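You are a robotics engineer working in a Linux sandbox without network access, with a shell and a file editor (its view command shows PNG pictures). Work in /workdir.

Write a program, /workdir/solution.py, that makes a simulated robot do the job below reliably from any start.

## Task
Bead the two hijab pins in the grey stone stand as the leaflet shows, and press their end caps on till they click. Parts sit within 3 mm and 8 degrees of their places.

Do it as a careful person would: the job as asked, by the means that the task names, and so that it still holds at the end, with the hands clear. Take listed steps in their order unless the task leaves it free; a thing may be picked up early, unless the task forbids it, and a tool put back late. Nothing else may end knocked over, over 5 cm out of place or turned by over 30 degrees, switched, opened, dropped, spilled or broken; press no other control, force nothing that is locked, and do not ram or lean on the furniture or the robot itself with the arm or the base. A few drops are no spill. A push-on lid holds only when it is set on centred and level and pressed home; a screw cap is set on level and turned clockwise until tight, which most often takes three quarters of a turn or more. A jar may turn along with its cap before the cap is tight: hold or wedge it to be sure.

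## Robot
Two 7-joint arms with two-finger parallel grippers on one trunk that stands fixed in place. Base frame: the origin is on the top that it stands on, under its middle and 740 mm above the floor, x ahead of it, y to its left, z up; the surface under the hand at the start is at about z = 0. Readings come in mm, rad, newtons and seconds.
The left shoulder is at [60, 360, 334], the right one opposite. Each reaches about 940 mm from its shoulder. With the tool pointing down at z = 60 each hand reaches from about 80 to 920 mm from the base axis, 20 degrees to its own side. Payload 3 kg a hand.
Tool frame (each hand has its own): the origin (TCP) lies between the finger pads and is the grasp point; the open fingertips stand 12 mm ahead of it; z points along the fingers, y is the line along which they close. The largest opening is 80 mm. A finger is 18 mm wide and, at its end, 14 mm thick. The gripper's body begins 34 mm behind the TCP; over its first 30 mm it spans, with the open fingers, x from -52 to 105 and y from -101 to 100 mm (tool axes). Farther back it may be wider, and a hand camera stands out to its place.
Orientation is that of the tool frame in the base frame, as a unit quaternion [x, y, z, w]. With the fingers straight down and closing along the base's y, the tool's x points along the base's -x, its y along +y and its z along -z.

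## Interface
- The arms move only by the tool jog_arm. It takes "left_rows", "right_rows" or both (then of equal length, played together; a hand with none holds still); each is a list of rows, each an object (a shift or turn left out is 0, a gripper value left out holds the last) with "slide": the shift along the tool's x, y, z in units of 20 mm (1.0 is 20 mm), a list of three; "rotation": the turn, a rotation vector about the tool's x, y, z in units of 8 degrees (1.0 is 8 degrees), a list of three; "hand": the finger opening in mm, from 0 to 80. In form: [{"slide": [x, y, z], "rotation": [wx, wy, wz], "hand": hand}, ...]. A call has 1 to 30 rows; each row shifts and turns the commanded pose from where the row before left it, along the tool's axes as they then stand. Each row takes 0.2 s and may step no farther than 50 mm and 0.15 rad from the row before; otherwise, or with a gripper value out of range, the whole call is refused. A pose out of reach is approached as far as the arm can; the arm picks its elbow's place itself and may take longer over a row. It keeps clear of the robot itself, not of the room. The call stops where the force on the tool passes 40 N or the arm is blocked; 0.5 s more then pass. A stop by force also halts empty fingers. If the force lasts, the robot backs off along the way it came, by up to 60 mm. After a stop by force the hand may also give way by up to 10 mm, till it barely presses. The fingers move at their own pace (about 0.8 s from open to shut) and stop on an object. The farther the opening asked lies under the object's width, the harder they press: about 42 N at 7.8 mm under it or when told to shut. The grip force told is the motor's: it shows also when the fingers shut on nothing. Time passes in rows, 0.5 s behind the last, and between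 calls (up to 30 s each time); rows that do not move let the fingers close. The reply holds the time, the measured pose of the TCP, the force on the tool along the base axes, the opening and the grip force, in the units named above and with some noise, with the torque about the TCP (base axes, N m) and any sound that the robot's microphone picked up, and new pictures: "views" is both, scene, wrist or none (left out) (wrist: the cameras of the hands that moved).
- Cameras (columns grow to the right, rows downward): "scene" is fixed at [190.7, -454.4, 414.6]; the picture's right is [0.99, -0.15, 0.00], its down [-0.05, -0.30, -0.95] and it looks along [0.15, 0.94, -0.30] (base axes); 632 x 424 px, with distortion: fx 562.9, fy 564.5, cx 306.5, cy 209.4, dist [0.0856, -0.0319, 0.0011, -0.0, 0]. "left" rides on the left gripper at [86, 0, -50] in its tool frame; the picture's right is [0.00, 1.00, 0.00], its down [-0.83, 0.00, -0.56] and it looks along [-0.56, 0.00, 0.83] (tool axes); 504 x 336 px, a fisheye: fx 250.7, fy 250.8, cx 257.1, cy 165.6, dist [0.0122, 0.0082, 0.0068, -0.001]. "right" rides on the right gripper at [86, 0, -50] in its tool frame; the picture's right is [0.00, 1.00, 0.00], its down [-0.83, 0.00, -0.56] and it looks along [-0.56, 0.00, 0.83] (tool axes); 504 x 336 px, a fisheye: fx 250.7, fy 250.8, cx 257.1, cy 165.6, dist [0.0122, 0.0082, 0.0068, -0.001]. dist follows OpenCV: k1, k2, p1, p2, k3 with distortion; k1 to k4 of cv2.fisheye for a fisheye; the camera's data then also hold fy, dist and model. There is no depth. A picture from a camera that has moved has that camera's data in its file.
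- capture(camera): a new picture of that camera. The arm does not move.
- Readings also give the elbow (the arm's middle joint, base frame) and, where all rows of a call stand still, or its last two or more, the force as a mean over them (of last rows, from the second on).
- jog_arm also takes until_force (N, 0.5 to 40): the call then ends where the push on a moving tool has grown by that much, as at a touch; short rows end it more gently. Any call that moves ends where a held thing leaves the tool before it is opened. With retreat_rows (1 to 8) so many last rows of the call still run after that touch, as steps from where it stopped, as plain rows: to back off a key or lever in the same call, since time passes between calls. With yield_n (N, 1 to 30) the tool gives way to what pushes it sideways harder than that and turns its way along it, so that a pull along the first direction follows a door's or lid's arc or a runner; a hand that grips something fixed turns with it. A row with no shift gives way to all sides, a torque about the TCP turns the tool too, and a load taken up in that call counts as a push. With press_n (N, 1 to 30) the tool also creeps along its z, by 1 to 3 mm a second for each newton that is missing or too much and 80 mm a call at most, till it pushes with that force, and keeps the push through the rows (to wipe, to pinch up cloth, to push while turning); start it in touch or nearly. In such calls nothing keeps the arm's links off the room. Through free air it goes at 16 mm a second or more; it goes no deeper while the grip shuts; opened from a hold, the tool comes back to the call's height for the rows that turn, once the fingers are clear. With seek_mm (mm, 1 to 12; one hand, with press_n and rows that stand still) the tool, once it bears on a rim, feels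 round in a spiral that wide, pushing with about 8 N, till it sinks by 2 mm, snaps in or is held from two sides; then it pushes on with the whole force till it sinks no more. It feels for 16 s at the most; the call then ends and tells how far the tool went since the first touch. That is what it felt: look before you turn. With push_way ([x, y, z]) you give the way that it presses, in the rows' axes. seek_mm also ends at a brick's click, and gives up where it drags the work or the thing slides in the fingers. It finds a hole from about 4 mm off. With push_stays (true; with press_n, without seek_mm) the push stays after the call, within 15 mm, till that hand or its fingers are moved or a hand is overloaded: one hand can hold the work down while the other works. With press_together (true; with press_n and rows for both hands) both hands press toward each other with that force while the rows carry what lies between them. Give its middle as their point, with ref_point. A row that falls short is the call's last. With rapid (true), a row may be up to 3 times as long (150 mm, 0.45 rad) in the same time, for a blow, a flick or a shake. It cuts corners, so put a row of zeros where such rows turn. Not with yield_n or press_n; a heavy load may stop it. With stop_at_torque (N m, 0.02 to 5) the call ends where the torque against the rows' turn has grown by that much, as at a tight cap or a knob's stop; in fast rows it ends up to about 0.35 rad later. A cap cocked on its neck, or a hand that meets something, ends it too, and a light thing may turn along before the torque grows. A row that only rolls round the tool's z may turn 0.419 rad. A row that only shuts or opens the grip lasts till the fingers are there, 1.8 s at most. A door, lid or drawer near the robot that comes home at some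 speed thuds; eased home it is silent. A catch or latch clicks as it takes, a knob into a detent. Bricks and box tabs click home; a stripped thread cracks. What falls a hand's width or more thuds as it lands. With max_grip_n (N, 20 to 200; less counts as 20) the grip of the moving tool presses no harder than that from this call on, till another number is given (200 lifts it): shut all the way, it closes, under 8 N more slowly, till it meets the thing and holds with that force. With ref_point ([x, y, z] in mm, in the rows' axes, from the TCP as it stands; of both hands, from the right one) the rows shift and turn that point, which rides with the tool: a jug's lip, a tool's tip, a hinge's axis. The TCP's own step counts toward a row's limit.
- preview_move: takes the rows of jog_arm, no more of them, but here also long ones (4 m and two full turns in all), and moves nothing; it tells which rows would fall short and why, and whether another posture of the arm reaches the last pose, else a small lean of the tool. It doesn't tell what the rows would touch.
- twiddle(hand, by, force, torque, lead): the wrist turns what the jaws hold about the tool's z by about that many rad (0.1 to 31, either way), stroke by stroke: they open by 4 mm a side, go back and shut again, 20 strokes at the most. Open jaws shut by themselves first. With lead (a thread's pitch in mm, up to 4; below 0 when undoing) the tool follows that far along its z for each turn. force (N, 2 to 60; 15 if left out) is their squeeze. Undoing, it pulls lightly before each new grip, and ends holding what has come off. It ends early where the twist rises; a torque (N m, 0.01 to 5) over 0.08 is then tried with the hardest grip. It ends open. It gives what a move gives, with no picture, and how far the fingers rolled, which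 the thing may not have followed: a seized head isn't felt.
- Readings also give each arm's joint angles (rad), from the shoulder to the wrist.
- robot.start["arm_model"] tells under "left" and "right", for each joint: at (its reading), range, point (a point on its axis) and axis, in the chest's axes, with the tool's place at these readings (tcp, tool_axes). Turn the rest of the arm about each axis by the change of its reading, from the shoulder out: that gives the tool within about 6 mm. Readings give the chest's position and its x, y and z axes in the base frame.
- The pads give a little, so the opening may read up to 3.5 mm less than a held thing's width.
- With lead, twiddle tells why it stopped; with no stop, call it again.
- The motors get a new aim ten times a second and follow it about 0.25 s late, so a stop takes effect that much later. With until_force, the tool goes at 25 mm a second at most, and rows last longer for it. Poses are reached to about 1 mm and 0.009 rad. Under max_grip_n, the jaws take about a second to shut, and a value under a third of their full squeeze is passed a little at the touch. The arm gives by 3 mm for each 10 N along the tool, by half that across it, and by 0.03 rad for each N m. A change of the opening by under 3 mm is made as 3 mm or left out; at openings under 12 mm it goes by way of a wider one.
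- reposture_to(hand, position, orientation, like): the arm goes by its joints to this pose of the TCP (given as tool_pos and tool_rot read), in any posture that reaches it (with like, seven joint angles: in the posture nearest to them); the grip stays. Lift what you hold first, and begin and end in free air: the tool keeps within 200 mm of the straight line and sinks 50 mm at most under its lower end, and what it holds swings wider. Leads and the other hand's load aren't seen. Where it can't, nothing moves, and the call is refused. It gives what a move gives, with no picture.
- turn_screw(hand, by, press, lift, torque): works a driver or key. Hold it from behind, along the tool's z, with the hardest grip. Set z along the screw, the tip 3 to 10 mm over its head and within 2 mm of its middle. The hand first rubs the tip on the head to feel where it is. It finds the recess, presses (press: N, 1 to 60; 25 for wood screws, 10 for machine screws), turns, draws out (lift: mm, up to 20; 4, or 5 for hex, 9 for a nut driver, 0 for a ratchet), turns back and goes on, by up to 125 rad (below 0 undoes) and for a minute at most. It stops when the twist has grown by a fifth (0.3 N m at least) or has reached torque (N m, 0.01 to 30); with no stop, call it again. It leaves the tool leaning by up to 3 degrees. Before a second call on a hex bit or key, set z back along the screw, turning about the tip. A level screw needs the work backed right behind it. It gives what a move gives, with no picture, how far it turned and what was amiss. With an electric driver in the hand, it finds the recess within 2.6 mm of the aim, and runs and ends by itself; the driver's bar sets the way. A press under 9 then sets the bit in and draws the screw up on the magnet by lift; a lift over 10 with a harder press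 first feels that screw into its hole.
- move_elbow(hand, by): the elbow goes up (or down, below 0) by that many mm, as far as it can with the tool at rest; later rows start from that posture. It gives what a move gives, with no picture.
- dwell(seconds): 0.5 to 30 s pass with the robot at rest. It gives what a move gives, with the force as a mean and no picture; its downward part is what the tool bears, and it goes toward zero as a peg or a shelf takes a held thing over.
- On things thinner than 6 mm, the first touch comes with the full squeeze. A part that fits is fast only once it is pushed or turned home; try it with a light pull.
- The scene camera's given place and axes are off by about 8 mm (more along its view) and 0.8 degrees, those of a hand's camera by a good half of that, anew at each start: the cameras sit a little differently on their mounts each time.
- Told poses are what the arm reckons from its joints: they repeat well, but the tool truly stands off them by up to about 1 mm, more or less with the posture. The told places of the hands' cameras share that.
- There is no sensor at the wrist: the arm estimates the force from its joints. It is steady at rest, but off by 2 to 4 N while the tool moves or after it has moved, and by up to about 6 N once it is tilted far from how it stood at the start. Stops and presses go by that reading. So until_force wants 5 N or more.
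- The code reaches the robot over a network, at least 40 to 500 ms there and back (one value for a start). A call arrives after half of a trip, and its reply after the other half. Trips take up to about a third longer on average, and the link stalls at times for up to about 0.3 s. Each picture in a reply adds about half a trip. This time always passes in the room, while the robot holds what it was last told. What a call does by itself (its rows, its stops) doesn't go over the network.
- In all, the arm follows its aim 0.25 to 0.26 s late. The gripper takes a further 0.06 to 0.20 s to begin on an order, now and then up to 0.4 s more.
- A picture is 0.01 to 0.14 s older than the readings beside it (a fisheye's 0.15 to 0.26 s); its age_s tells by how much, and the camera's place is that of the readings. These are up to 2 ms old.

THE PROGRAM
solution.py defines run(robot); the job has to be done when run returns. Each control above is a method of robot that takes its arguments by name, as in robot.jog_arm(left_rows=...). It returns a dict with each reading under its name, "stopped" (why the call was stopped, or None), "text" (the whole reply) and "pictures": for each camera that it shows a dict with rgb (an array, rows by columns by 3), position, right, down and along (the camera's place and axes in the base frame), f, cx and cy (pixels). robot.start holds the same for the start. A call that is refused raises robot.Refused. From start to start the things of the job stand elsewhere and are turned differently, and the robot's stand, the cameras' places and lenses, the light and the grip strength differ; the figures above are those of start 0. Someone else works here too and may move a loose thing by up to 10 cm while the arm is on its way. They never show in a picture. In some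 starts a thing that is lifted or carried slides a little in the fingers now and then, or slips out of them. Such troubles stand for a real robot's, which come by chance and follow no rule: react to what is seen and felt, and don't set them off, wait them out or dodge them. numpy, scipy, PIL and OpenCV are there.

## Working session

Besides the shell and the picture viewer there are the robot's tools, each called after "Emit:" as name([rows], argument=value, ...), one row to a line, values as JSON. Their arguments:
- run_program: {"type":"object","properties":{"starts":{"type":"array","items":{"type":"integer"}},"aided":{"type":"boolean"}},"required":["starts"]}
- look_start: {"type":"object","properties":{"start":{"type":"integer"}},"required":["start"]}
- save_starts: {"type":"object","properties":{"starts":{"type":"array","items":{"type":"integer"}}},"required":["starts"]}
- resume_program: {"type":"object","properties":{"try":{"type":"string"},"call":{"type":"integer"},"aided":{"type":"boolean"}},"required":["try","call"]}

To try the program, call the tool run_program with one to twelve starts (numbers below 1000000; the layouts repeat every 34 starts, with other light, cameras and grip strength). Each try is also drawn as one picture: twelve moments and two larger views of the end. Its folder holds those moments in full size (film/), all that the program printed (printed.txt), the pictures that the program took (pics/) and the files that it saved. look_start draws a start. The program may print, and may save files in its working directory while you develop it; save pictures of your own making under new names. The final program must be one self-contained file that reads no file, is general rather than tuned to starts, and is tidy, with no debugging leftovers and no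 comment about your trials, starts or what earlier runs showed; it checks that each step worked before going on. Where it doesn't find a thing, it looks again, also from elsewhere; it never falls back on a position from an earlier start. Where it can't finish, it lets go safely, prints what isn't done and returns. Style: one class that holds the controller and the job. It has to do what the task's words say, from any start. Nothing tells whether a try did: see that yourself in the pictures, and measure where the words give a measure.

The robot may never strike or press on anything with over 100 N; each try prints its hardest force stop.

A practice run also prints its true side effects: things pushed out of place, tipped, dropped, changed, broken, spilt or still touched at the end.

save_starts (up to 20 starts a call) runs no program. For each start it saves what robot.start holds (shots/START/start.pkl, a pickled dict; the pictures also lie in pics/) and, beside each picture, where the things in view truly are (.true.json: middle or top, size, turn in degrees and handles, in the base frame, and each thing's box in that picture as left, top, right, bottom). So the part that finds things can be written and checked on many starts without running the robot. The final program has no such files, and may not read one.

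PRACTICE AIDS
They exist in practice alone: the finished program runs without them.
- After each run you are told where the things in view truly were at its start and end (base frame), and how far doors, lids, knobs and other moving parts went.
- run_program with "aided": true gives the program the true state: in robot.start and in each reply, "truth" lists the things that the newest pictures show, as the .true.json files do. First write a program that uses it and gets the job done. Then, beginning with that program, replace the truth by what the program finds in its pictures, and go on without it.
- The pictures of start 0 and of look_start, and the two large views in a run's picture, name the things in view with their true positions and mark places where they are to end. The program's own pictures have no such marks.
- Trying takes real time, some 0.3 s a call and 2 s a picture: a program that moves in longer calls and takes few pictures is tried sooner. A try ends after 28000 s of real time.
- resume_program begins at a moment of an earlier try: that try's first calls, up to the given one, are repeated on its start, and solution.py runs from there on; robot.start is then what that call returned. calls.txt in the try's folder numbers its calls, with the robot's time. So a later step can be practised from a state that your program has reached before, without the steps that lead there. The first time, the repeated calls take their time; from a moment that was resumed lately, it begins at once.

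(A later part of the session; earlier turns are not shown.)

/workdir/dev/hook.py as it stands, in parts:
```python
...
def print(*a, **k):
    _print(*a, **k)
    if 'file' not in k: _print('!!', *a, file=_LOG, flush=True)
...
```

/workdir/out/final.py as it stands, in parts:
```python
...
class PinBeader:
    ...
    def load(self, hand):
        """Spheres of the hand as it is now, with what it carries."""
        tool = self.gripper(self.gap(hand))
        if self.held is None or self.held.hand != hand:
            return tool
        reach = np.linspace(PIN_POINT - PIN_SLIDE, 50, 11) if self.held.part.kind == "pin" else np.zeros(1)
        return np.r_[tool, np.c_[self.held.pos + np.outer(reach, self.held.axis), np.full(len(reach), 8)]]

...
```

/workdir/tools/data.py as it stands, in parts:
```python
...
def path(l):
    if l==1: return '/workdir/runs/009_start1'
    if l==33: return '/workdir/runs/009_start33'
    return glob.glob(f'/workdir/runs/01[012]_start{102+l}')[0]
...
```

```bash
cd /workdir; cat src/b_see.py
```

```text
    # ------------------------------------------------------------------ pictures

    def look(self, hand):
        """A picture from a hand at rest."""
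        self.command("dwell", seconds=0.5)
        return self.view(hand, self.robot.capture(camera=hand)["pictures"][hand])

    def view(self, hand, picture):
        view = SimpleNamespace(
            hand=hand, pos=np.array(picture["position"], float),
            axes=np.array([picture["right"], picture["down"], picture["along"]], float),
            centre=np.array([picture["cx"], picture["cy"]]), focal=np.array([picture["f"], picture["fy"]]),
            lens=np.r_[picture["dist"][::-1], 1], rgb=cv2.GaussianBlur(picture["rgb"].astype(np.float32), (0, 0), 0.6))
        self.develop(view)
        return view

    def develop(self, view):
        view.img = (view.rgb * self.gain[view.hand] @ OPPONENT.T).astype(np.float32)

    def balance(self, views):
        """Take out each camera's brightness and colour cast, going by the table top."""
        points = self.grid(0, 8)[22:64, 30:80]
        for hand in HANDS:
            table = [self.sample(v.rgb, self.project(v, points))[self.sees(v, points)] for v in views if v.hand == hand]
            self.gain[hand] = TABLE_RGB / np.median(np.concatenate(table), 0)
        for view in views:
            self.develop(view)

    def camera(self, view):
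        """The camera's place and axes, corrected for how it sits on its mount."""
        mount = self.mount[view.hand]
        return view.pos + mount[:3] @ view.axes, cv2.Rodrigues(mount[3:])[0] @ view.axes

    def project(self, view, points):
        pos, axes = self.camera(view)
        local = (points - pos) @ axes.T
        r = np.hypot(local[..., 0], local[..., 1]) + 1e-9
        angle = np.arctan2(r, local[..., 2])
        return view.centre + view.focal * local[..., :2] * (angle * np.polyval(view.lens, angle ** 2) / r)[..., None]

    def sees(self, view, points, far=480):
        """Whether points are in the picture, near enough and not behind the fingers."""
        pixels = self.project(view, points)
        u, v = pixels[..., 0], pixels[..., 1]
        return ((u > 5) & (u < 498) & (v > 5) & (v < 232) & (np.linalg.norm(pixels - view.centre, axis=-1) < 262)
                & (np.linalg.norm(points - view.pos, axis=-1) < far))

    @staticmethod
    def sample(image, pixels):
        grid = pixels.astype(np.float32).reshape(-1, pixels.shape[-2], 2)
        values = cv2.remap(image, grid, None, cv2.INTER_LINEAR, borderMode=cv2.BORDER_REPLICATE)
        return values.reshape(pixels.shape[:-1] + image.shape[2:])

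    @staticmethod
    def contrast(a, b):
        return np.linalg.norm(a - b, axis=-1) / (a[..., 0] + b[..., 0] + 0.3)

    @staticmethod
    def hue(colour):
        return colour[..., 1:] / (colour[..., :1] + 0.02)

    @staticmethod
    def grid(z, step):
        x, y = np.meshgrid(np.arange(-20, 700, step), np.arange(-130, 740, step), indexing="ij")
        return np.dstack([x, y, np.full(x.shape, float(z))])

    def top_view(self, views, z):
        """A map of the level z: what stands at that height is sharp in it."""
        points = self.grid(z, 2)
        seen = np.array([self.sees(v, points, 560) for v in views])[..., None]
        layers = np.sort(np.where(seen, [self.sample(v.img, self.project(v, points)) for v in views], np.inf), 0)
        count = seen.sum(0, keepdims=True)
        middle = sum(np.take_along_axis(layers, np.maximum(count - k, 0) // 2, 0)[0] for k in (0, 1)) / 2
        return points, np.where(count[0] > 0, middle, OPPONENT @ TABLE_RGB).astype(np.float32)

    # ------------------------------------------------------------------ calibration

    def sighting(self, view, point):
        """The ray on which a view shows a point, in the camera's own axes."""
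        pos, axes = self.camera(view)
        return view, unit(axes @ (point - pos))

    def on_level(self, sighting, z):
        view, ray = sighting
        pos, axes = self.camera(view)
        ray = ray @ axes
        return pos + ray * (z - pos[2]) / ray[2]

    def calibrate(self):
        """Fit the cameras' mounts, and the marks' places, to all sightings of the marks."""
        seen = [(k, view, ray, mark.blur) for k, mark in enumerate(self.marks) for view, ray in mark.sightings]
        if not seen:
            return
        which, rays, blur = (np.array([s[i] for s in seen]) for i in (0, 2, 3))
        arm = np.array([HANDS.index(s[1].hand) for s in seen])
        pos, axes = np.array([s[1].pos for s in seen]), np.array([s[1].axes for s in seen])
        height, doubt = np.array([(mark.height, mark.doubt) for mark in self.marks]).T
        spread = np.array([4, 4, 8, 0.008, 0.008, 0.008])

        def misfit(x):
            mounts, points = x[:12].reshape(2, 6) * spread, x[12:].reshape(-1, 3)
            local = np.einsum("nij,nj->ni", axes, points[which] - pos) - mounts[arm, :3]
            local = Rotation.from_rotvec(mounts[arm, 3:]).apply(local)
            reach = np.linalg.norm(local, axis=1, keepdims=True)
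            off = (local - rays * reach) / np.hypot(0.25, blur[:, None] * reach / 250)
            return np.r_[x[:12], (points[:, 2] - height) / doubt, off.ravel()]

        start = np.concatenate([self.mount[hand] / spread for hand in HANDS] + [mark.pos for mark in self.marks])
        x = least_squares(misfit, start, loss="soft_l1", max_nfev=25).x
        self.mount = dict(zip(HANDS, x[:12].reshape(2, 6) * spread))
        for mark, point in zip(self.marks, x[12:].reshape(-1, 3)):
            mark.pos = point

    # ------------------------------------------------------------------ fitting outlines

    @staticmethod
    def search(score, start, span, rounds=8, count=240):
        """Maximise a score of many guesses at once by sampling ever closer round the best."""
        rng = np.random.default_rng(0)
        guesses = start + np.array(span) * rng.uniform(-1, 1, (4 * count, len(span)))
        guesses[0] = start
        for _ in range(rounds):
            scores = score(guesses)
            elite = guesses[np.argsort(-scores)[:count // 12]]
            parents = elite[(rng.random(count) ** 2 * len(elite)).astype(int)]
            guesses = np.r_[elite, parents + 0.6 * elite.std(0) * rng.normal(size=parents.shape)]
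        return elite[0], float(scores.max())

    @staticmethod
    def fan(axis, count):
        """Evenly spread directions square to an axis."""
        a = unit(np.cross(axis, (0.31, 0.57, 0.76)))
        ring = circle(count)
        return a[..., None, :] * ring[:, :1] + np.cross(axis, a)[..., None, :] * ring[:, 1:]

    def edges(self, view, points, normals, strict=False):
        """How clearly the picture changes across each point of an outline; strict discounts glints that cross it."""
        pixels = self.project(view, points)
        step = unit(self.project(view, points + 0.3 * normals) - pixels)
        across = self.contrast(self.sample(view.img, pixels + step), self.sample(view.img, pixels - step))
        if not strict:
            return np.sqrt(across)
        step = step[..., ::-1] * (1, -1)
        along = self.contrast(self.sample(view.img, pixels + step), self.sample(view.img, pixels - step))
        return across ** 0.25 * np.maximum(across ** 2 - 3 * along ** 2, 0) / (across ** 2 + along ** 2 + 2e-4)

    def rim(self, view, centres, radius, axes=UP, strict=False):
        normals = self.fan(axes, 24)
        return self.edges(view, centres[:, None] + radius * normals, normals, strict).mean(1)

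    def part_score(self, view, kind, centres, axes, between=None, strict=False):
        """How well a bead or cap shows at each pose; between is the line of fingers that hide its sides."""
        sight = unit(centres - self.camera(view)[0])
        normals = self.fan(sight, 32)
        along = np.einsum("hnk,hk->hn", normals, axes)[..., None]
        outward = normals - along * axes[:, None]
        width = np.linalg.norm(outward, axis=-1, keepdims=True)
        widest = PROFILE[kind][np.argmax(width * PROFILE[kind][:, 0] + along * PROFILE[kind][:, 1], -1)]
        outline = centres[:, None] + widest[..., 1:] * axes[:, None] + widest[..., :1] * unit(outward)
        weight = np.ones(outline.shape[:2]) if between is None else np.clip(4.5 - 5 * abs(normals @ between), 0, 1)
        score = (self.edges(view, outline, normals, strict) * weight).sum(1) / weight.sum(1)
        if kind == "bead":
            facing = -(sight * axes).sum(1)
            mouth = centres + np.sign(facing)[:, None] * axes * HEIGHT[kind] / 2
            score += 0.5 * np.minimum(abs(facing) / 0.4, 1) * (self.rim(view, mouth, BORE_RADIUS, axes, strict) - 0.25)
        return score

    def ridges(self, view, pin, feet, axes, heights):
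        """How far a thin rod of a pin's metal stands out at heights along each pose; NaN if out of sight."""
        side = unit(np.cross(feet - self.camera(view)[0], axes))[:, None]
        points = feet[:, None] + heights[:, None] * axes[:, None]
        pixels = self.project(view, points)
        step = self.project(view, points + PIN_RADIUS * side) - pixels
        flanks = [self.sample(view.img, pixels + k * (step + 1.3 * unit(step))) for k in (-1, 1)]
        core = np.mean([self.sample(view.img, pixels + k * step) for k in (-0.6, 0, 0.6)], 0)
        rise = np.minimum(*((core - flank) @ SHEEN[pin.colour] for flank in flanks)) / (core[..., 0] + 0.3)
        return np.where(self.sees(view, points), np.maximum(rise, 0), np.nan)

    def pin_score(self, view, pin, feet, axes):
        """How well a free pin shows at each pose; the taper of its point tells which way round it is."""
        tip = PIN_TIP[pin.colour]
        heights = np.r_[np.linspace(PIN_POINT + 8, -3, 10), np.linspace(12, tip - 3, 10)]
        shaft = np.nan_to_num(self.ridges(view, pin, feet, axes, heights), nan=0.04)
        heights = np.r_[PIN_POINT + np.arange(-3, 8, 1.5), tip + np.array([-7, -5, -3.5, -2.5, -1.5, 1, 2.5, 4])]
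        width = np.clip((heights - PIN_POINT) / 7, 0, 1) * (heights < tip)
        ends = self.ridges(view, pin, feet, axes, heights) / np.maximum(0.8 * shaft.mean(1, keepdims=True), 0.04)
        misfit = np.nan_to_num(abs(np.clip(ends, 0, 1) - width), nan=0.2).mean(1)
        collar = self.part_score(view, "collar", feet + COLLAR_HEIGHT / 2 * axes, axes, strict=True)
        return collar + 0.5 * (np.tanh(shaft / 0.1).mean(1) - misfit)

    def box_score(self, view, box, poses):
        """How well a box's top edge, and its two rings if it has any, show at each (x, y, yaw)."""
        half, steps = np.array(box.size) / 2, np.linspace(-0.9, 0.9, 12)
        normals = np.repeat([(1, 0, 0), (-1, 0, 0), (0, 1, 0), (0, -1, 0)], len(steps), 0)
        outline = (normals + np.cross(UP, normals) * np.tile(steps, 4)[:, None]) * half
        rot = np.swapaxes(turn("z", poses[:, 2]), 1, 2)
        top = np.c_[poses[:, :2], np.full(len(poses), box.size[2])]
        points = top[:, None] + outline @ rot
        seen = self.sees(view, points, 560)
        score = (self.edges(view, points, normals @ rot) * seen).sum(1) / np.maximum(seen.sum(1), 12)
        for side in (-1, 1) if box.ring else ():
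            centres = top + side * box.pitch / 2 * rot[:, 0]
            score += 0.5 * self.rim(view, centres, box.ring) * self.sees(view, centres, 560)
        return score

    def colour(self, views, point, radius):
        """Brightness against the surroundings, hue and unevenness of a round patch."""
        found = []
        for view in views:
            ring = self.fan(unit(point - view.pos), 16)
            inner = self.sample(view.img, self.project(view, point + ring * np.array([0.8, 1])[:, None, None] * radius))
            inner = inner.reshape(-1, 3)
            outer = self.sample(view.img, self.project(view, point + ring * 13))
            middle = np.median(inner, 0)
            found.append([np.log((middle[0] + 0.02) / (np.median(outer[:, 0]) + 0.02)), *self.hue(middle),
                          inner[:, 0].std() / (middle[0] + 0.1)])
        return np.median(found, 0)

    # ------------------------------------------------------------------ finding things

    def discs(self, view, z, radius, step, on_table):
        """Round patches of a given size at the level z in one view, as (score, sighting)."""
        points = self.grid(z, step)
        top = self.sample(view.img, self.project(view, points))
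        soft = cv2.GaussianBlur(top, (0, 0), 1.0)
        plain = np.clip(2 - np.linalg.norm(self.hue(soft) - TABLE_HUE, axis=-1) / 0.09, 0, 1).astype(np.float32)

        def shifted(image, by):
            return cv2.warpAffine(image, np.array([[1, 0, -by[1] / step], [0, 1, -by[0] / step]]),
                                  image.shape[1::-1], borderMode=cv2.BORDER_REPLICATE)

        change, around = [], []
        for way in circle(12):
            outside = shifted(soft, way * (radius + 4))
            change.append(np.maximum(self.contrast(shifted(top, way * (radius - 2.5)), outside),
                                     0.7 * self.contrast(shifted(top, way * (radius - 5)), outside)))
            around.append(shifted(plain, way * (radius + 7)))
        score = np.sqrt(np.sort(change, 0)[1:6]).mean(0) * (np.sort(around, 0)[4:8].mean(0) if on_table else 1)
        score = cv2.GaussianBlur(score, (0, 0), 1.0)
        peaks = (score == maximum_filter(score, int(2 * radius / step) | 1)) & (score > 0.2) & self.sees(view, points)
        return [(s, self.sighting(view, point)) for s, point in zip(score[peaks], points[peaks])]

    def gather(self, hits, views, z, reach):
        """Marks where most of the views that cover a spot agree on a patch."""
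        hits = sorted(hits, key=lambda hit: -hit[0])
        points = np.array([self.on_level(hit[1], z) for hit in hits]).reshape(-1, 3)
        left, marks = np.ones(len(hits), bool), []
        for k, point in enumerate(points):
            if not left[k]:
                continue
            for _ in range(2):
                near = left & (np.linalg.norm(points - point, axis=1) <= reach)
                point = points[near].mean(0)
            left &= ~near
            sightings = list({id(hits[j][1][0]): hits[j][1] for j in np.nonzero(near)[0][::-1]}.values())
            if len(sightings) >= max(2, 0.45 * sum(self.sees(view, point) for view in views)):
                marks.append(SimpleNamespace(pos=point, height=z, doubt=2.5, blur=0.8, sightings=sightings))
        return marks

    @staticmethod
    def rectangle(points, feature, limit, size, allowed):
        """The (x, y, yaw) at which a feature rises most all round a rectangle; no edge counts over limit."""
        slope = np.array(np.gradient(cv2.GaussianBlur(feature.astype(np.float32), (0, 0), 1.0)))
        slope *= limit / np.maximum(np.hypot(*slope), limit)
        source = -(np.gradient(slope[0], axis=0) + np.gradient(slope[1], axis=1)).astype(np.float32)
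        offsets = 2.0 * np.moveaxis(np.mgrid[-64:65, -64:65], 0, -1)
        best = (-np.inf,)
        for yaw in np.radians(np.arange(0, 180, 2)):
            inside = (np.array(size[:2]) / 2 - abs(offsets @ turn("z", yaw)[:2, :2])).min(-1)
            fit = cv2.filter2D(source, -1, np.clip(inside / 2 + 0.5, 0, 1).astype(np.float32)) * allowed
            best = max(best, (fit.max(), *points.reshape(-1, 3)[fit.argmax(), :2], yaw))
        return np.array(best[1:])

    def fit_box(self, box, views, span):
        pose, score = self.search(lambda p: sum(self.box_score(v, box, p) for v in views) / len(views),
                                  np.r_[box.pos[:2], box.yaw], (span, span, span / 70))
        return np.r_[pose[:2], 0], pose[2], score

    def find_box(self, shape, views):
        """The stand, the block or the board; a ringed box's yaw points from its gold to its silver end."""
        box = SimpleNamespace(**shape, marks={}, aside=0 * UP)
        points, top = self.top_view(views, box.size[2])
        if box.ring:
            feature, limit = np.exp(-((self.hue(top) - box.hue) ** 2).sum(-1) / 0.03), 0.12
        else:
            feature, limit = np.log(top[..., 0] + 0.05), 0.015
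        allowed = self.clearance(np.dstack([points, 0 * points[..., 0]])[:, :, None], self.room[1:]) > 10
        x, y, box.yaw = self.rectangle(points, feature, limit, box.size, allowed)
        box.pos = np.array([x, y, 0])
        views = [v for v in views if self.sees(v, box.pos + box.size[2] * UP, 560)]
        if not views:
            return None
        box.pos, box.yaw, box.score = self.fit_box(box, views, 6)
        if box.ring:
            lift, radius = (0, 8.5) if shape is STAND else (6, 3.5)
            gold, silver = (self.yellowness(views, self.seat(box, metal) + lift * UP, radius) for metal in PIN_TIP)
            box.yaw += np.pi * (gold < silver)
        return box if box.score > (0.5 if box.ring else 0.15) else None

    @staticmethod
    def seat(box, metal):
        """The middle of a box's ring for the gold or the silver pin."""
        return box.pos + turn("z", box.yaw) @ (box.pitch / (-2 if metal == "gold" else 2), 0, box.size[2])

    def yellowness(self, views, point, radius):
        ring = point + radius * self.fan(UP, 16)
        return np.mean([np.median(self.hue(self.sample(v.img, self.project(v, ring)))[:, 1]) for v in views])

    def find_room(self, views):
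        """The table, the wall on the left, the leaflets ahead and the other job's things on the right."""
        points, top = self.top_view(views, 0)
        x, y, light = points[:, 0, 0], points[0, :, 1], np.log(top[..., 0] + 0.05)
        drop = gaussian_filter1d(np.median(np.gradient(light[(x > 130) & (x < 480)], axis=1), 0), 1.5)
        edge = y[np.argmin(np.where((y > 450) & (y < 725), drop, 0))]

        rise = np.clip(np.gradient(light, axis=0), 0, 0.15).astype(np.float32)
        ahead = x[(x > 440) & (x < 670)]
        best = (-1,)
        for slant in np.arange(-0.16, 0.16, 0.01):
            lines = np.dstack(np.broadcast_arrays(np.arange(len(y)), (ahead[:, None] - slant * (y - 300) - x[0]) / 2))
            fit = cv2.blur(self.sample(rise, lines), (int(LEAFLET_WIDTH / 2), 1), borderType=cv2.BORDER_CONSTANT)
            fit *= (y > edge - 400) & (y < edge - LEAFLET_WIDTH / 2 + 20)
            i, j = np.unravel_index(fit.argmax(), fit.shape)
            best = max(best, (fit.max(), ahead[i] - slant * (y[j] - 300), y[j], slant))
        foot = np.array([best[1], best[2], 0])
        face = turn("z", best[3]) @ turn("y", np.radians(90 - LEAFLET_SLOPE))
        self.room = [TABLE, solid((400, edge + WALL_GAP + 500, 0), (2000, 500, 2000)),
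                     solid(foot + face @ (96, 0, 130), (100, LEAFLET_WIDTH / 2 + 8, 180), face),
                     solid((foot[0] + LEAFLET_DEPTH + 500, 0, 0), (500, 2000, 2000))]

        hits = [hit for view in views for hit in self.discs(view, ROLL_HEIGHT, ROLL_RADIUS, 3.0, False)]
        rolls = []
        for mark in self.gather(hits, views, ROLL_HEIGHT, 8):
            near = [v for v in views if self.sees(v, mark.pos)] or views
            pos, score = self.search(lambda p: sum(self.rim(v, p, ROLL_RADIUS) for v in near) / len(near),
                                     mark.pos, (5, 5, 0), 5, 120)
            if pos[0] < foot[0] - 40 and pos[1] < edge - 400:
                rolls.append((pos[0], pos[1], score if len(near) > 2 else 0.8 * score))
        plain = [roll for roll in rolls if roll[2] > 0.31]
        if not plain:
            raise Setback("the rolled hijabs are not in sight")
        far, row, _ = np.max(plain, 0)
        near = min(roll[0] for roll in rolls if roll[2] > 0.31 or (roll[2] > 0.17 and abs(roll[1] - row) < 8))
        radius, height = ROLL_RADIUS + 3, ROLL_HEIGHT + 3
        self.room += [solid((at, row - 500, 0), (0, 500, height), radius=radius)
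                      for at in np.linspace(near, far, round((far - near) / ROLL_PITCH) + 1)]
        self.room += [solid((far + 300, row - 510, 0), (300, 500, 70)),
                      solid((foot[0] + 190, row - 510, 0), (200, 500, 270))]
```

```bash
cd /workdir; cat dev/lib.py; cat > dev/t9.py <<'E'
import sys; sys.path.insert(0,'/workdir/dev')
from lib import *
E
grep -v '^    \.' runs/033_start171/log.txt | cut -c1-200 | sed -n 14,120p
```

```text
import sys,pickle,glob,io; sys.path.insert(0,'/workdir/out')
import final; from final import *
np.set_printoptions(precision=2,suppress=True,linewidth=220)
class Run:
    def __init__(s,name):
        s.name=name; s.pics,s.ev,s.mount,s.gain,*r=pickle.load(open(f'/workdir/runs/{name}/log.pkl','rb')); s.snap=r[0] if r else {}; s.rep=r[1] if len(r)>1 else []
        s.b=PinBeader(SimpleNamespace(start={})); s.b.gain=s.gain; s.b.mount=s.mount
    def view(s,i):
        v=s.b.view(*s.pics[i][:2]); v.idx=i; v.raw=s.pics[i][1]['rgb']; v.truth=s.pics[i][2]; return v
    def events(s,name):
        for n,call,pre,res,truth in s.ev:
            if n!=name: continue
            a,mount,gain,held,state,board=pickle.loads(pre); b=s.b; b.mount,b.gain,b.state,b.board=mount,gain,state,board
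            b.held=held and SimpleNamespace(**held)
            a=[[s.view(i) for i in x] if isinstance(x,list) else x for x in a]
            for x in a:
                if hasattr(x,'views'): x.views=[s.view(i) for i in x.views]
            yield call,a,res,truth
def crop(b,v,p,half=32,zoom=4,marks=(),gamma=.6,text=''):
    c=b.project(v,np.array(p,float)); M=np.array([[zoom,0,zoom*(half-c[0])],[0,zoom,zoom*(half-c[1])]])
    im=cv2.warpAffine(v.raw[...,::-1].copy(),M,(2*half*zoom,)*2,flags=cv2.INTER_CUBIC); im=(255*(im/255.)**gamma).astype(np.uint8)
    for q,col in marks:
        for u in np.atleast_2d(b.project(v,np.array(q,float))): cv2.circle(im,tuple(np.round(M@np.r_[u,1]).astype(int).tolist()),1,col,-1)
    cv2.putText(im,text,(2,12),0,.4,(0,255,255)); return im
def sheet(ims,n,path='/workdir/out/v.png'):
    ims=list(ims); ims+=[0*ims[0]]*(-len(ims)%n); cv2.imwrite(path,np.vstack([np.hstack(ims[i:i+n]) for i in range(0,len(ims),n)]))
def nearest(truth,p,names):
    return min((t for t in truth if t['name'] in names),key=lambda t:np.linalg.norm(np.array(t['centre'])-p))
def restore(r,call=None):
    call=max(k for k in r.snap if call is None or k<=call); cache={}
    class U(pickle.Unpickler):
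        def persistent_load(s,i):
            if i not in cache: cache[i]=r.view(i)
            return cache[i]
    vars(r.b).update(U(io.BytesIO(r.snap[call])).load()); b=r.b
    b.state={}
    for h in HANDS: put(b,h,b.parked(h)); b.state[h+'_finger_gap']=24
    return b
def put(b,h,q):
    p,R,_=b.forward(h,q); b.state.update({h+'_joint angles':q,h+'_tool_pos':p,h+'_tool_rot':Rotation.from_matrix(R).as_quat()})
[35]   calibrate -> None [-0.38 -1.04 -0.02][-0.04 -0.47  0.03] [-0.26 -7.89  4.52][-0.11  0.11  0.24]
[35]   survey -> None <gold pin [260.7  94.   50. ] > <silver pin [306.9  80.9  50. ] > <green bead [475.9 132.5  10. ] > <blue bead [386.6 206.5  10. ] > <white bead [409.7  36.    5. ] > <pink bead 
[35 37s] > seat_pin <gold pin [260.7  94.   50. ] >
[35 37s] > tune right
[35 37s] > hover <r t30 h210 c0.1 p[269. 246.  52.] y0>
[38 52s] > hover <r t15 h165 c0.2 p[269. 246.  52.] y0>
[41 55s] > hover <r t30 h225 c0.1 p[284.  87.  50.] y0>
[44 58s] > hover <r t15 h270 c0.1 p[284.  87.  50.] y0>
[47]   calibrate -> None [-0.59 -0.98 -0.03][-0.04 -0.49  0.02] [-1.37 -7.96  4.43][-0.1  -0.04  0.24]
[47 61s] > hover <r t25 h310 c0.8 p[261.  94.  88.] y0>
[54]   measure_seat block -> [260.88  94.41  50.  ]  TRUE [260.0, 94.0, 55.0] tilt 0
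[54 67s] > grasp <gold pin [260.9  94.4  50. ] > <r t25 h310 c0.8 p[261.  94.  88.] y0> [260.88  94.41  88.  ]
[61 75s] > plant_pin <gold pin [260.9  94.4  50. ] > stand
[61 75s] > hover <r t25 h220 c0.2 p[249. 266.  90.] y-0>
TEST DROP gold pin [259. 185. 209.]
!! Setback: the gold pin slipped from the fingers.
[65 80s] > seat_pin <gold pin None >
[65 80s] > hunt_pin <gold pin None >
[65 80s] > hover <r t30 h255 c0.1 p[259. 185.   0.] y0>
[69 84s] > hover <r t15 h210 c0.1 p[259. 185.   0.] y0>
[72 87s] > hover <r t40 h165 c0.2 p[259. 185.   0.] y0>
[75 90s] > hover <r t25 h120 c0.2 p[259. 185.   0.] y0>
[78 93s] > hover <r t30 h225 c0.2 p[243. 151.   5.] y0>
[82 112s] > hover <r t15 h270 c0.1 p[243. 151.   5.] y0>
[85 115s] > hover <r t40 h180 c0.3 p[243. 151.   5.] y0>
[88]   inspect_pin <gold pin [245.6 154.    5.6] [-0.6 -0.8 -0. ]> -> True guess [242.55 150.57   5.1 ] 0.81 TRUE [242.0, 150.0, 6.0] tilt 90
[88 118s] > lift_pin <gold pin [245.6 154.    5.6] [-0.6 -0.8 -0. ]>
[88 118s] > hover <r t0 h-97 c2.3 p[254. 165.   6.] y0>
[90 124s] > grasp <gold pin [245.6 154.    5.6] [-0.6 -0.8 -0. ]> <r t0 h-97 c2.3 p[254. 165.   6.] y0> [254.07 165.17   5.6 ]
!! Setback: the fingers did not close rightly on the gold pin.
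[99 135s] > seat_pin <gold pin None [-0.6 -0.8 -0. ]>
[99 135s] > hunt_pin <gold pin None [-0.6 -0.8 -0. ]>
[99 135s] > hover <r t30 h255 c0.1 p[254. 165.   0.] y0>
[103 139s] > hover <r t15 h210 c0.1 p[254. 165.   0.] y0>
[106 142s] > hover <r t40 h165 c0.2 p[254. 165.   0.] y0>
[109 145s] > hover <r t25 h300 c0.2 p[254. 165.   0.] y0>
[113 149s] > hover <r t30 h240 c0.1 p[252. 147.   7.] y0>
[117 170s] > hover <r t15 h285 c0.1 p[252. 147.   7.] y0>
[120 172s] > hover <r t40 h195 c0.2 p[252. 147.   7.] y0>
[123]   inspect_pin <gold pin [252.8 151.2   5.6] [-0.12 -0.99 -0.  ]> -> True guess [252.2  146.76   6.82] 0.84 TRUE [251.0, 146.0, 6.0] tilt 90
[123 176s] > lift_pin <gold pin [252.8 151.2   5.6] [-0.12 -0.99 -0.  ]>
[123 176s] > hover <r t0 h83 c3.0 p[255. 165.   6.] y0>
[128 188s] > grasp <gold pin [252.8 151.2   5.6] [-0.12 -0.99 -0.  ]> <r t0 h83 c3.0 p[255. 165.   6.] y0> [254.5  165.12   5.6 ]
!! Setback: the fingers did not close rightly on the gold pin.
[136 198s] > seat_pin <gold pin None [-0.12 -0.99 -0.  ]>
[136 198s] > hunt_pin <gold pin None [-0.12 -0.99 -0.  ]>
[136 198s] > hover <r t30 h255 c0.2 p[255. 165.   0.] y0>
[142 206s] > hover <r t15 h210 c0.1 p[255. 165.   0.] y0>
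[145 209s] > hover <r t40 h165 c0.2 p[255. 165.   0.] y0>
[148 212s] > hover <r t25 h300 c0.2 p[255. 165.   0.] y0>
[152 217s] > hover <r t30 h240 c0.1 p[253. 146.   4.] y0>
[156 237s] > hover <r t15 h285 c0.1 p[253. 146.   4.] y0>
[159 240s] > hover <r t40 h195 c0.2 p[253. 146.   4.] y0>
[162]   inspect_pin <gold pin [254.  150.9   5.6] [-0.13 -0.99 -0.  ]> -> True guess [252.78 146.49   4.36] 0.82 TRUE [252.0, 146.0, 6.0] tilt 90
[162 243s] > lift_pin <gold pin [254.  150.9   5.6] [-0.13 -0.99 -0.  ]>
[162 243s] > hover <l t0 h83 c3.7 p[256. 165.   6.] y0>
[168 258s] > grasp <gold pin [254.  150.9   5.6] [-0.13 -0.99 -0.  ]> <l t0 h83 c3.7 p[256. 165.   6.] y0> [255.74 164.83   5.6 ]
[175 265s] > lay_pin <gold pin [254.  150.9   5.6] [-0.13 -0.99 -0.  ]>
[175 265s] > hover <l t0 h90 c1.5 p[430. 410.   6.] y0>
!! Setback: the gold pin has to be taken another way.
[182 280s] > seat_pin <gold pin None [-0. -1.  0.]>
[182 280s] > hunt_pin <gold pin None [-0. -1.  0.]>
[182 280s] > hover <l t30 h135 c0.4 p[430. 410.   0.] y0>
[186 286s] > hover <l t15 h180 c0.1 p[430. 410.   0.] y0>
[189 288s] > hover <l t40 h75 c0.2 p[430. 410.   0.] y0>
[192 292s] > hover <l t25 h345 c0.7 p[430. 410.   0.] y0>
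[197 299s] > hover <l t30 h180 c0.3 p[429. 404.  10.] y0>
[201 319s] > hover <l t15 h225 c0.1 p[429. 404.  10.] y0>
[204 321s] > hover <l t40 h135 c0.2 p[429. 404.  10.] y0>
[207]   inspect_pin <gold pin [429.7 409.9   5.6] [ 0. -1. -0.]> -> True guess [429.1  404.27  10.49] 0.84 TRUE [429.0, 404.0, 6.0] tilt 90
[207 324s] > lift_pin <gold pin [429.7 409.9   5.6] [ 0. -1. -0.]>
[207 324s] > hover <l t45 h90 c1.3 p[430. 372.   6.] y0>
[208 328s] > grasp <gold pin [429.7 409.9   5.6] [ 0. -1. -0.]> <l t45 h90 c1.3 p[430. 372.   6.] y0> [429.74 371.86   5.6 ]
[214 334s] > plant_pin <gold pin [429.7 409.9   5.6] [ 0. -1. -0.]> stand
[214 334s] > hover <l t-45.00000000000001 h320 c0.2 p[249. 266.  90.] y0>
[224]   measure_seat stand -> [248.47 267.97  52.  ]  TRUE [262.0, 283.0, 149.0] tilt 1
[224 346s] > lower_onto <l t-45.00000000000001 h320 c0.2 p[249. 266.  90.] y0> [54.1   0.   69.16] [248.47 267.97  52.  ] 2.60 12
[232]   shows <gold pin [249.3 265.9  52. ] > -> True 
[232 357s] > seat_pin <silver pin [306.9  80.9  50. ] >
[232 357s] > tune right
[232 357s] > hover <r t25 h240 c0.9 p[307.  81.  78.] y0>
[242 371s] > survey
[242 371s] > hover <l t30 h180 c0.2 p[245 425 240] y0>
[246 377s] > hover <l t30 h170 c0.4 p[395 435 230] y0>
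[250 381s] > hover <l t30 h140 c0.1 p[505 395 240] y0>
[253 384s] > hover <l t30 h155 c0.1 p[495 195 240] y0>
[256 387s] > hover <l t30 h130 c0.1 p[345 215 230] y0>
[259 390s] > hover <l t30 h125 c0.1 p[185 195 230] y0>
[262 393s] > hover <r t30 h210 c0.1 p[255  65 230] y0>
[266 398s] > hover <r t30 h230 c0.1 p[425  55 230] y0>
[269 401s] > hover <r t30 h175 c0.2 p[405 245 230] y0>
[272 404s] > hover <r t30 h210 c0.1 p[215 255 230] y0>
[275]   calibrate -> None [-0.59 -0.98 -0.03][-0.04 -0.49  0.02] [-1.37 -7.96  4.43][-0.1  -0.04  0.24]
[275]   survey -> None <gold pin [252.1 267.2  52. ] > <silver pin [330.1  74.4  50. ] > <green bead [475.9 132.5  10. ] > <blue bead [386.6 206.5  10. ] > <white bead [409.7  36.    5. ] > <pink bead
!! Setback: the block did not show where it was.
[275 407s] > seat_pin <silver pin [330.1  74.4  50. ] >
[275 407s] > tune right
[275 407s] > hover <r t25 h230 c0.8 p[330.  74.  78.] y0>
[282]   measure_seat block -> [330.43  74.21  50.  ]  TRUE [330.0, 74.0, 50.0] tilt 0
[282 422s] > grasp <silver pin [330.4  74.2  50. ] > <r t25 h230 c0.8 p[330.  74.  78.] y0> [330.43  74.21  78.  ]
[287 429s] > plant_pin <silver pin [330.4  74.2  50. ] > stand
[287 429s] > hover <r t25 h190 c0.4 p[296. 233.  80.] y-0>
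TEST DROP silver pin [331.  73. 217.]
!! Setback: the silver pin slipped from the fingers.
[290 432s] > seat_pin <silver pin None >
[290 432s] > hunt_pin <silver pin None >
[290 432s] > hover <r t30 h225 c0.0 p[330.  74.  50.] y0>
```

```bash
cd /workdir; awk '/^\[88 118s\] > lift_pin/,/^\[99 135s\] > seat_pin/' runs/033_start171/log.txt | cut -c1-200; awk '/^\[123 176s\] > lift_pin/,/^\[136 198s\] > seat_pin/' runs/033_start171/log.txt | cut -c1-200;  awk '/^\[162 243s\] > lift_pin/,/^\[175 265s\] > lay/' runs/033_start171/log.txt | cut -c1-200; python3 - <<'E'
import pickle
P=pickle.load(open('/workdir/runs/033_start171/log.pkl','rb'))[0]
last=None
for h,p,t,n in P:
    s=[(x['name'][:6],x['centre'],x.get('turn',x.get('yaw'))) for x in t if x['name'] in('pin stand','wooden block')]
    if s!=last: print(n,s)
    last=s
E
```

```text
[88 118s] > lift_pin <gold pin [245.6 154.    5.6] [-0.6 -0.8 -0. ]>
[88 118s] > hover <r t0 h-97 c2.3 p[254. 165.   6.] y0>
    .89 rep r [294.  148.3 291. ] F [-0.6, 1.3, -1.0] g 24.0 
    .90 rep r [254.2 164.9  55. ] F [0.1, -1.0, -0.5] g 24.0 
[90 124s] > grasp <gold pin [245.6 154.    5.6] [-0.6 -0.8 -0. ]> <r t0 h-97 c2.3 p[254. 165.   6.] y0> [254.07 165.17   5.6 ]
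    .91 jog r [254.4 164.9  56.1] F [0.0, -1.1, -0.8] g 24.0 
    .92 jog r [253.3 164.6  55.9] F [0.1, -0.7, -0.9] g 32.0 
    .93 jog r [254.3 166.3  27.5] F [-0.2, 0.7, -0.1] g 32.0 
    .94 jog r [254.3 164.9  27.2] F [-0.1, 0.6, -0.4] g 32.0 
    .95 jog r [254.1 165.1  13. ] F [-0.2, 0.5, 0.2] g 32.0 7
    .96 jog r [254.1 165.1  13.2] F [0.1, 0.9, -0.2] g 1.0 
    .97 jog r [254.1 165.1  13.1] F [0.0, 0.8, -0.3] g 32.0 
    .98 jog r [253.8 164.6  42.8] F [-0.2, -0.1, 0.2] g 32.0 
!! Setback: the fingers did not close rightly on the gold pin.
    .99 jog r [253.9 165.   87.9] F [-1.0, -0.8, -0.7] g 32.0 15
[99 135s] > seat_pin <gold pin None [-0.6 -0.8 -0. ]>
[123 176s] > lift_pin <gold pin [252.8 151.2   5.6] [-0.12 -0.99 -0.  ]>
[123 176s] > hover <r t0 h83 c3.0 p[255. 165.   6.] y0>
    .124 rep r [297.7 158.5  92.1] F [-0.6, 1.3, -0.3] g 24.0 
    .125 rep r [289.7 157.9  90.1] F [-0.2, 0.3, -1.6] g 24.0 
    .126 rep r [275.9 160.3  93.5] F [-0.6, 0.1, -0.2] g 24.0 
    .127 rep r [254.  163.8 103.3] F [-0.3, 0.5, -1.5] g 24.0 
    .128 rep r [254.5 164.5  56.1] F [-0.3, 0.8, 0.0] g 24.0 
[128 188s] > grasp <gold pin [252.8 151.2   5.6] [-0.12 -0.99 -0.  ]> <r t0 h83 c3.0 p[255. 165.   6.] y0> [254.5  165.12   5.6 ]
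    .129 jog r [254.3 164.9  54.6] F [-0.3, 0.9, 0.1] g 24.0 
    .130 jog r [254.4 165.5  54.8] F [-0.2, 0.9, -0.1] g 32.0 
    .131 jog r [254.6 165.6  27.4] F [-0.7, 1.1, 0.6] g 32.0 
    .132 jog r [253.8 164.5  13.1] F [-0.3, 0.7, 0.0] g 32.0 7
    .133 jog r [254.6 165.   13.2] F [-0.9, 0.0, 0.2] g 1.0 
    .134 jog r [254.6 165.   13.2] F [-0.9, 0.0, 0.2] g 32.0 
    .135 jog r [254.5 163.7  43.3] F [-1.4, -0.9, -1.8] g 32.0 
!! Setback: the fingers did not close rightly on the gold pin.
    .136 jog r [254.2 164.5  88.3] F [-0.5, 0.2, -1.3] g 32.0 15
[136 198s] > seat_pin <gold pin None [-0.12 -0.99 -0.  ]>
[162 243s] > lift_pin <gold pin [254.  150.9   5.6] [-0.13 -0.99 -0.  ]>
[162 243s] > hover <l t0 h83 c3.7 p[256. 165.   6.] y0>
    .163 rep r [357.6   8.8 266.6] F [-1.7, 1.2, -1.8] g 24.0 
    .164 rep r [ 330.2 -170.3  359.9] F [-1.5, -1.4, -0.3] g 24.0 
    .165 rep l [387.3 232.1 305.1] F [-0.4, -2.1, 0.2] g 23.5 
    .166 rep l [331.  171.7 136.6] F [-0.1, -1.2, 1.2] g 23.5 
    .167 rep l [360.2 166.9 165.1] F [-0.4, -0.3, 0.3] g 23.5 
    .168 rep l [254.1 165.2  51.5] F [0.8, -0.5, 0.7] g 23.5 
[168 258s] > grasp <gold pin [254.  150.9   5.6] [-0.13 -0.99 -0.  ]> <l t0 h83 c3.7 p[256. 165.   6.] y0> [255.74 164.83   5.6 ]
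    .169 jog l [254.8 165.5  54.8] F [-0.1, -0.2, 0.5] g 23.5 
    .170 jog l [254.8 165.5  54.8] F [-0.1, -0.2, 0.4] g 31.4 
    .171 jog l [256.2 164.1  28.2] F [-0.3, -0.6, 1.2] g 31.4 
    .172 jog l [255.8 165.4  27.9] F [0.0, -0.5, 0.6] g 31.4 
    .173 jog l [255.7 165.6  12.8] F [-0.9, -0.3, 1.0] g 31.4 7
    .174 jog l [255.7 165.6  12.8] F [-0.9, -0.3, 1.1] g 1.1 
    .175 jog l [255.4 165.5  54.5] F [0.0, 0.2, 0.3] g 1.1 
[175 265s] > lay_pin <gold pin [254.  150.9   5.6] [-0.13 -0.99 -0.  ]>
5 [('pin st', [269.0, 246.0, 26.0], -44.0)]
17 [('pin st', [269.0, 246.0, 26.0], -44.0), ('wooden', [283.0, 87.0, 25.0], -16.0)]
69 [('pin st', [269.0, 246.0, 26.0], -44.0), ('wooden', [284.0, 88.0, 25.0], -16.0)]
103 [('pin st', [269.0, 246.0, 26.0], -44.0), ('wooden', [307.0, 82.0, 25.0], -19.0)]
186 [('pin st', [274.0, 250.0, 26.0], -38.0)]
221 [('pin st', [274.0, 250.0, 26.0], -38.0), ('wooden', [307.0, 82.0, 25.0], -19.0)]
246 [('pin st', [274.0, 250.0, 26.0], -38.0)]
256 [('pin st', [274.0, 250.0, 26.0], -38.0), ('wooden', [307.0, 82.0, 25.0], -19.0)]
294 [('pin st', [274.0, 250.0, 26.0], -38.0), ('wooden', [308.0, 81.0, 25.0], -20.0)]
```

```bash
cd /workdir; cat src/c_plan.py
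```

```text
    # ------------------------------------------------------------------ kinematics

    @staticmethod
    def forward(hand, joints):
        """Tool position, tool rotation and link frames for one posture or many."""
        q = np.moveaxis(joints * SIGN[hand], -1, 0)
        swivel = turn("z", q[0])
        upper = swivel @ turn("y", q[1]) @ turn("z", q[2])
        lower = upper @ turn("y", q[3])
        roll = lower @ turn("z", q[4])
        bend = roll @ turn("y", q[5])
        elbow = SHOULDER[hand] + upper @ UPPER_ARM
        wrist = elbow + lower @ FOREARM
        shoulder = np.broadcast_to(SHOULDER[hand], elbow.shape)
        frames = [(shoulder, turn("z", 0 * q[0])), (shoulder, swivel), (shoulder, upper),
                  (elbow, lower), (wrist, roll), (wrist, bend)]
        return wrist + bend @ WRIST, bend @ turn("z", q[6]), frames

    @staticmethod
    def inverse(hand, pos, rot, count=90):
        """Elbow-up postures that reach a pose, swept over the last joint."""
        q7 = np.linspace(LOW[6], HIGH[6], count) * SIGN[hand][6]
        bend = rot @ turn("z", -q7)
        reach = pos - bend @ WRIST - SHOULDER[hand]
        a, b = np.linalg.norm(UPPER_ARM), np.linalg.norm(FOREARM)
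        found = []
        with np.errstate(invalid="ignore", divide="ignore"):
            q4 = (np.arccos(((reach ** 2).sum(1) - a * a - b * b) / (2 * a * b))
                  + np.arcsin(UPPER_ARM[0] / a) - np.arcsin(FOREARM[0] / b))
            span = turn("y", -q4) @ UPPER_ARM + FOREARM
            x, _, z = np.einsum("nij,ni->jn", bend, reach)
            for side in (1, -1):
                q6 = (np.arctan2(-x, z) + side * np.arccos(span[:, 2] / np.hypot(x, z)) + 1.5) % (2 * np.pi) - 1.5
                roll = bend @ turn("y", -q6)
                u, v, _ = np.einsum("nij,ni->jn", roll, reach)
                q5 = np.arctan2(-v / span[:, 0], u / span[:, 0])
                upper = roll @ turn("z", -q5) @ turn("y", -q4)
                for s in (1, -1):
                    found.append(np.stack([np.arctan2(s * upper[:, 1, 2], s * upper[:, 0, 2]),
                                           s * np.arccos(upper[:, 2, 2]),
                                           np.arctan2(s * upper[:, 2, 1], -s * upper[:, 2, 0]), q4, q5, q6, q7], -1))
            q = np.concatenate(found) * SIGN[hand]
            return q[np.all((q > LOW + 0.03) & (q < HIGH - 0.03), 1) & (abs(q[:, 2]) < 2) & (abs(q[:, 1]) < 1.6)]

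    def follow(self, hand, joints, shift, twist=0 * UP):
        """The postures through which the arm passes when it is jogged by a shift and a twist."""
        count = int(max(np.linalg.norm(shift) / 12, np.linalg.norm(twist) / 0.05)) + 1
        path = [joints]
        for _ in range(count):
            pos, rot, _ = self.forward(hand, path[-1] + 1e-4 * np.eye(8, 7, -1))
            jacobian = np.c_[(pos[1:] - pos[0]) / 1000, Rotation.from_matrix(rot[1:] @ rot[0].T).as_rotvec()].T / 1e-4
            path.append(path[-1] + np.linalg.pinv(jacobian) @ np.r_[shift / 1000, twist] / count)

    # ------------------------------------------------------------------ keeping clear

    @staticmethod
    def placed(spheres, pos, rot):
        centres = pos[..., None, :] + spheres[:, :3] @ np.swapaxes(rot, -1, -2)
        return np.concatenate([centres, np.broadcast_to(spheres[:, 3:], centres.shape[:-1] + (1,))], -1)

    @staticmethod
    def gripper(*gaps):
        finger = np.concatenate([FINGER + (0, gap / 2, 0, 0) for gap in gaps])
        return np.r_[PALM, finger, finger * (1, -1, 1, 1)]

    def body(self, hand, joints, tool):
        """Spheres of an arm, link by link, with those of the tool last."""
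        pos, rot, frames = self.forward(hand, joints)
        mirror = (1, SIGN[hand][0], 1, 1)
        return [self.placed(link * mirror, *frame) for link, frame in zip(LINKS, frames)] + [self.placed(tool, pos, rot)]

    def obstacles(self, without=()):
        """Everything known to stand on the table, as solids."""
        out = list(self.room)
        if self.board is not None:
            out.append(solid(self.board.pos, np.array(self.board.size) * (0.5, 0.5, 1), turn("z", self.board.yaw), 1, 12))
        for box in (self.stand, self.block):
            if box is not None and not any(box is other for other in without):
                half = np.array(box.size) / 2
                out.append(solid(box.pos + half[2] * UP, half + 1, turn("z", box.yaw)))
        for part in self.parts:
            if part.pos is None or any(part is other for other in without):
                continue
            if part.kind == "pin":
                reach = (PIN_TIP[part.colour] - PIN_POINT) / 2
                middle = part.pos + part.axis * (reach + PIN_POINT)
                rot = np.c_[self.fan(part.axis, 4)[:2].T, part.axis]
                out.append(solid(middle, (0, 0, reach + 6), rot, radius=8))
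            else:
                out.append(solid(part.pos, (0, 0, 7), radius=9))
        return np.array(out)

    @staticmethod
    def clearance(spheres, solids):
        """Least weighted distance from each set of spheres to the solids."""
        least = np.full(spheres.shape[:-1], np.inf)
        for s in solids:
            d = abs((spheres[..., :3] - s[:3]) @ s[6:15].reshape(3, 3)) - s[3:6]
            beside = np.hypot(np.maximum(d[..., 0], 0), np.maximum(d[..., 1], 0)) - s[15]
            beside += np.minimum(np.maximum(d[..., 0], d[..., 1]), 0)
            distance = np.hypot(np.maximum(beside, 0), np.maximum(d[..., 2], 0))
            distance += np.minimum(np.maximum(beside, d[..., 2]), 0)
            least = np.minimum(least, (distance - spheres[..., 3]) * s[16])
        return least.min(-1)

    @staticmethod
    def apart(spheres, others):
        """Least distance from each set of spheres to some other spheres."""
        least = (cdist(spheres[..., :3].reshape(-1, 3), others[:, :3]) - others[:, 3]).min(1)
        return (least.reshape(spheres.shape[:-1]) - spheres[..., 3]).min(-1)

    def arm_clearance(self, hand, joints, tool, solids, other_joints):
        """For each posture, the room left to the solids, the arm's own links and the other arm."""
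        other = HANDS[hand == "left"]
        links = self.body(hand, joints, tool)
        front = np.concatenate([*links[4:-1], links[-1][:, tool[:, 3] > 0]], 1)
        own = [self.apart(a, b) - 16 for a, b in zip(front, np.concatenate(links[1:3], 1))]
        return np.min([self.clearance(np.concatenate(links[2:-1], 1), solids) - 6, self.clearance(links[-1], solids),
                       self.apart(np.concatenate([links[3], front], 1), KEEP_OUT), own,
                       self.apart(np.concatenate(links[2:], 1), np.concatenate(self.body(other, other_joints, PALM)[1:])) - 14], 0)

    # ------------------------------------------------------------------ planning

    @staticmethod
    def strain(q):
        """How ill a posture suits fine work: near joint limits, twisted or stretched."""
        slack = np.minimum(q - LOW, HIGH - q) / (0.4, 0.4, 0.4, 0.15, 0.4, 0.4, 0.3)
        return ((np.maximum(1 - slack, 0) ** 2).sum(-1) + 0.15 * (abs(q[..., 2]) + abs(q[..., 4]))
                + 1.5 * np.maximum(1.1 - q[..., 3], 0))

    def parked(self, hand):
        pos, heading, tilt = PARK[hand]
        q = self.inverse(hand, np.array(pos), stance(heading, tilt))
        return q[self.strain(q).argmin()]

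    @staticmethod
    def within_limits(path):
        return np.all((path > LOW + 0.015) & (path < HIGH - 0.015))

    def hand_room(self, tool, tcps, rots, solids):
        """The room left round the hand at each of its poses."""
        spheres = self.placed(tool, tcps, rots)
        return np.minimum(self.clearance(spheres, solids), self.apart(spheres[..., tool[:, 3] > 0, :], KEEP_OUT))

    def approach(self, hand, point, tilt, hold, rise, gaps=(OPEN,), without=(), headings=range(0, 360, 10),
                 slant=False, leeway=0):
        """The best stance for bringing the tool's point hold onto a point, or None.

        The hand comes down from rise mm above or, with slant, along its fingers. It may use up leeway mm
        of the margins that are built into the obstacles.
        """
        solids, tool = self.obstacles(without), self.gripper(*gaps)
        other = self.parked(HANDS[hand == "left"])
        headings = np.array([heading for heading in headings if not any(
            hand == b.hand and abs(tilt - b.tilt) < 5 and abs((heading - b.heading + 180) % 360 - 180) < 25
            and np.linalg.norm(point - b.point) < 15 for b in self.barred)], float)
        rots = stance(headings, tilt)
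        tcps = point - rots @ hold
        room = self.hand_room(tool, tcps, rots, solids) + leeway
        options = []
        for k in np.nonzero(room > 0)[0]:
            q = self.inverse(hand, tcps[k], rots[k])
            cost = self.strain(q) + 0.04 * abs(q - self.joints(hand)).sum(1) + 2 * max(1 - room[k] / 20, 0) ** 2
            options += [(c, k, posture) for c, posture in zip(cost, q)]
        options.sort(key=lambda option: option[0])
        best = None
        for first in range(0, len(options), 60):
            batch = options[first:first + 60]
            free = self.arm_clearance(hand, np.array([option[2] for option in batch]), PALM, solids, other) + leeway
            for (cost, k, q), space in zip(batch, free):
                if space <= 0 or (best and cost + max(1 - space / 25, 0) ** 2 >= best.cost):
                    continue
                way = -rots[k][:, 2] if slant else UP
                path = self.follow(hand, q, rise * way)
                space = self.arm_clearance(hand, path, PALM, solids, other).min() + leeway
                cost += max(1 - space / 25, 0) ** 2 + self.strain(path).max() - self.strain(q)
                smooth = abs(np.diff(path, axis=0)).max() < 0.15 and self.within_limits(path)
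                lane = self.hand_room(tool, np.linspace(tcps[k], tcps[k] + rise * way, 5), rots[k], solids) + leeway
                if space > 0 and smooth and lane.min() > 0 and (best is None or cost < best.cost):
                    best = SimpleNamespace(hand=hand, heading=headings[k], tilt=tilt, rot=rots[k], hold=hold,
                                           point=point, tcp=tcps[k], way=way, rise=rise, below=q, above=path[-1],
                                           gaps=gaps, leeway=leeway, cost=cost)
            if best and best.cost < batch[-1][0]:
                break
        return best

    def snug_approach(self, *arguments, **options):
        """An approach with the usual margins or else, at a higher cost, a tight one."""
        plan = self.approach(*arguments, **options)
        if plan is None and (plan := self.approach(*arguments, headings=range(0, 360, 5), leeway=3, **options)):
            plan.cost += 3
        return plan

    @staticmethod
    def pinch(tilt, depth, by_the_edge=False):
        """Where between the pads a point lies that is depth above the fingers' lowest corner."""
        sin, cos = abs(np.sin(np.radians(tilt))), np.cos(np.radians(tilt))
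        x = min(abs(tilt) / 5.5, 6)
        if by_the_edge:
            x = min(x, max(9 - (depth - 1.6 * cos) / (sin + 1e-9), 0))
        return np.array([-x * np.sign(tilt), 0, 12 - (depth - (9 - x) * sin) / cos])
```

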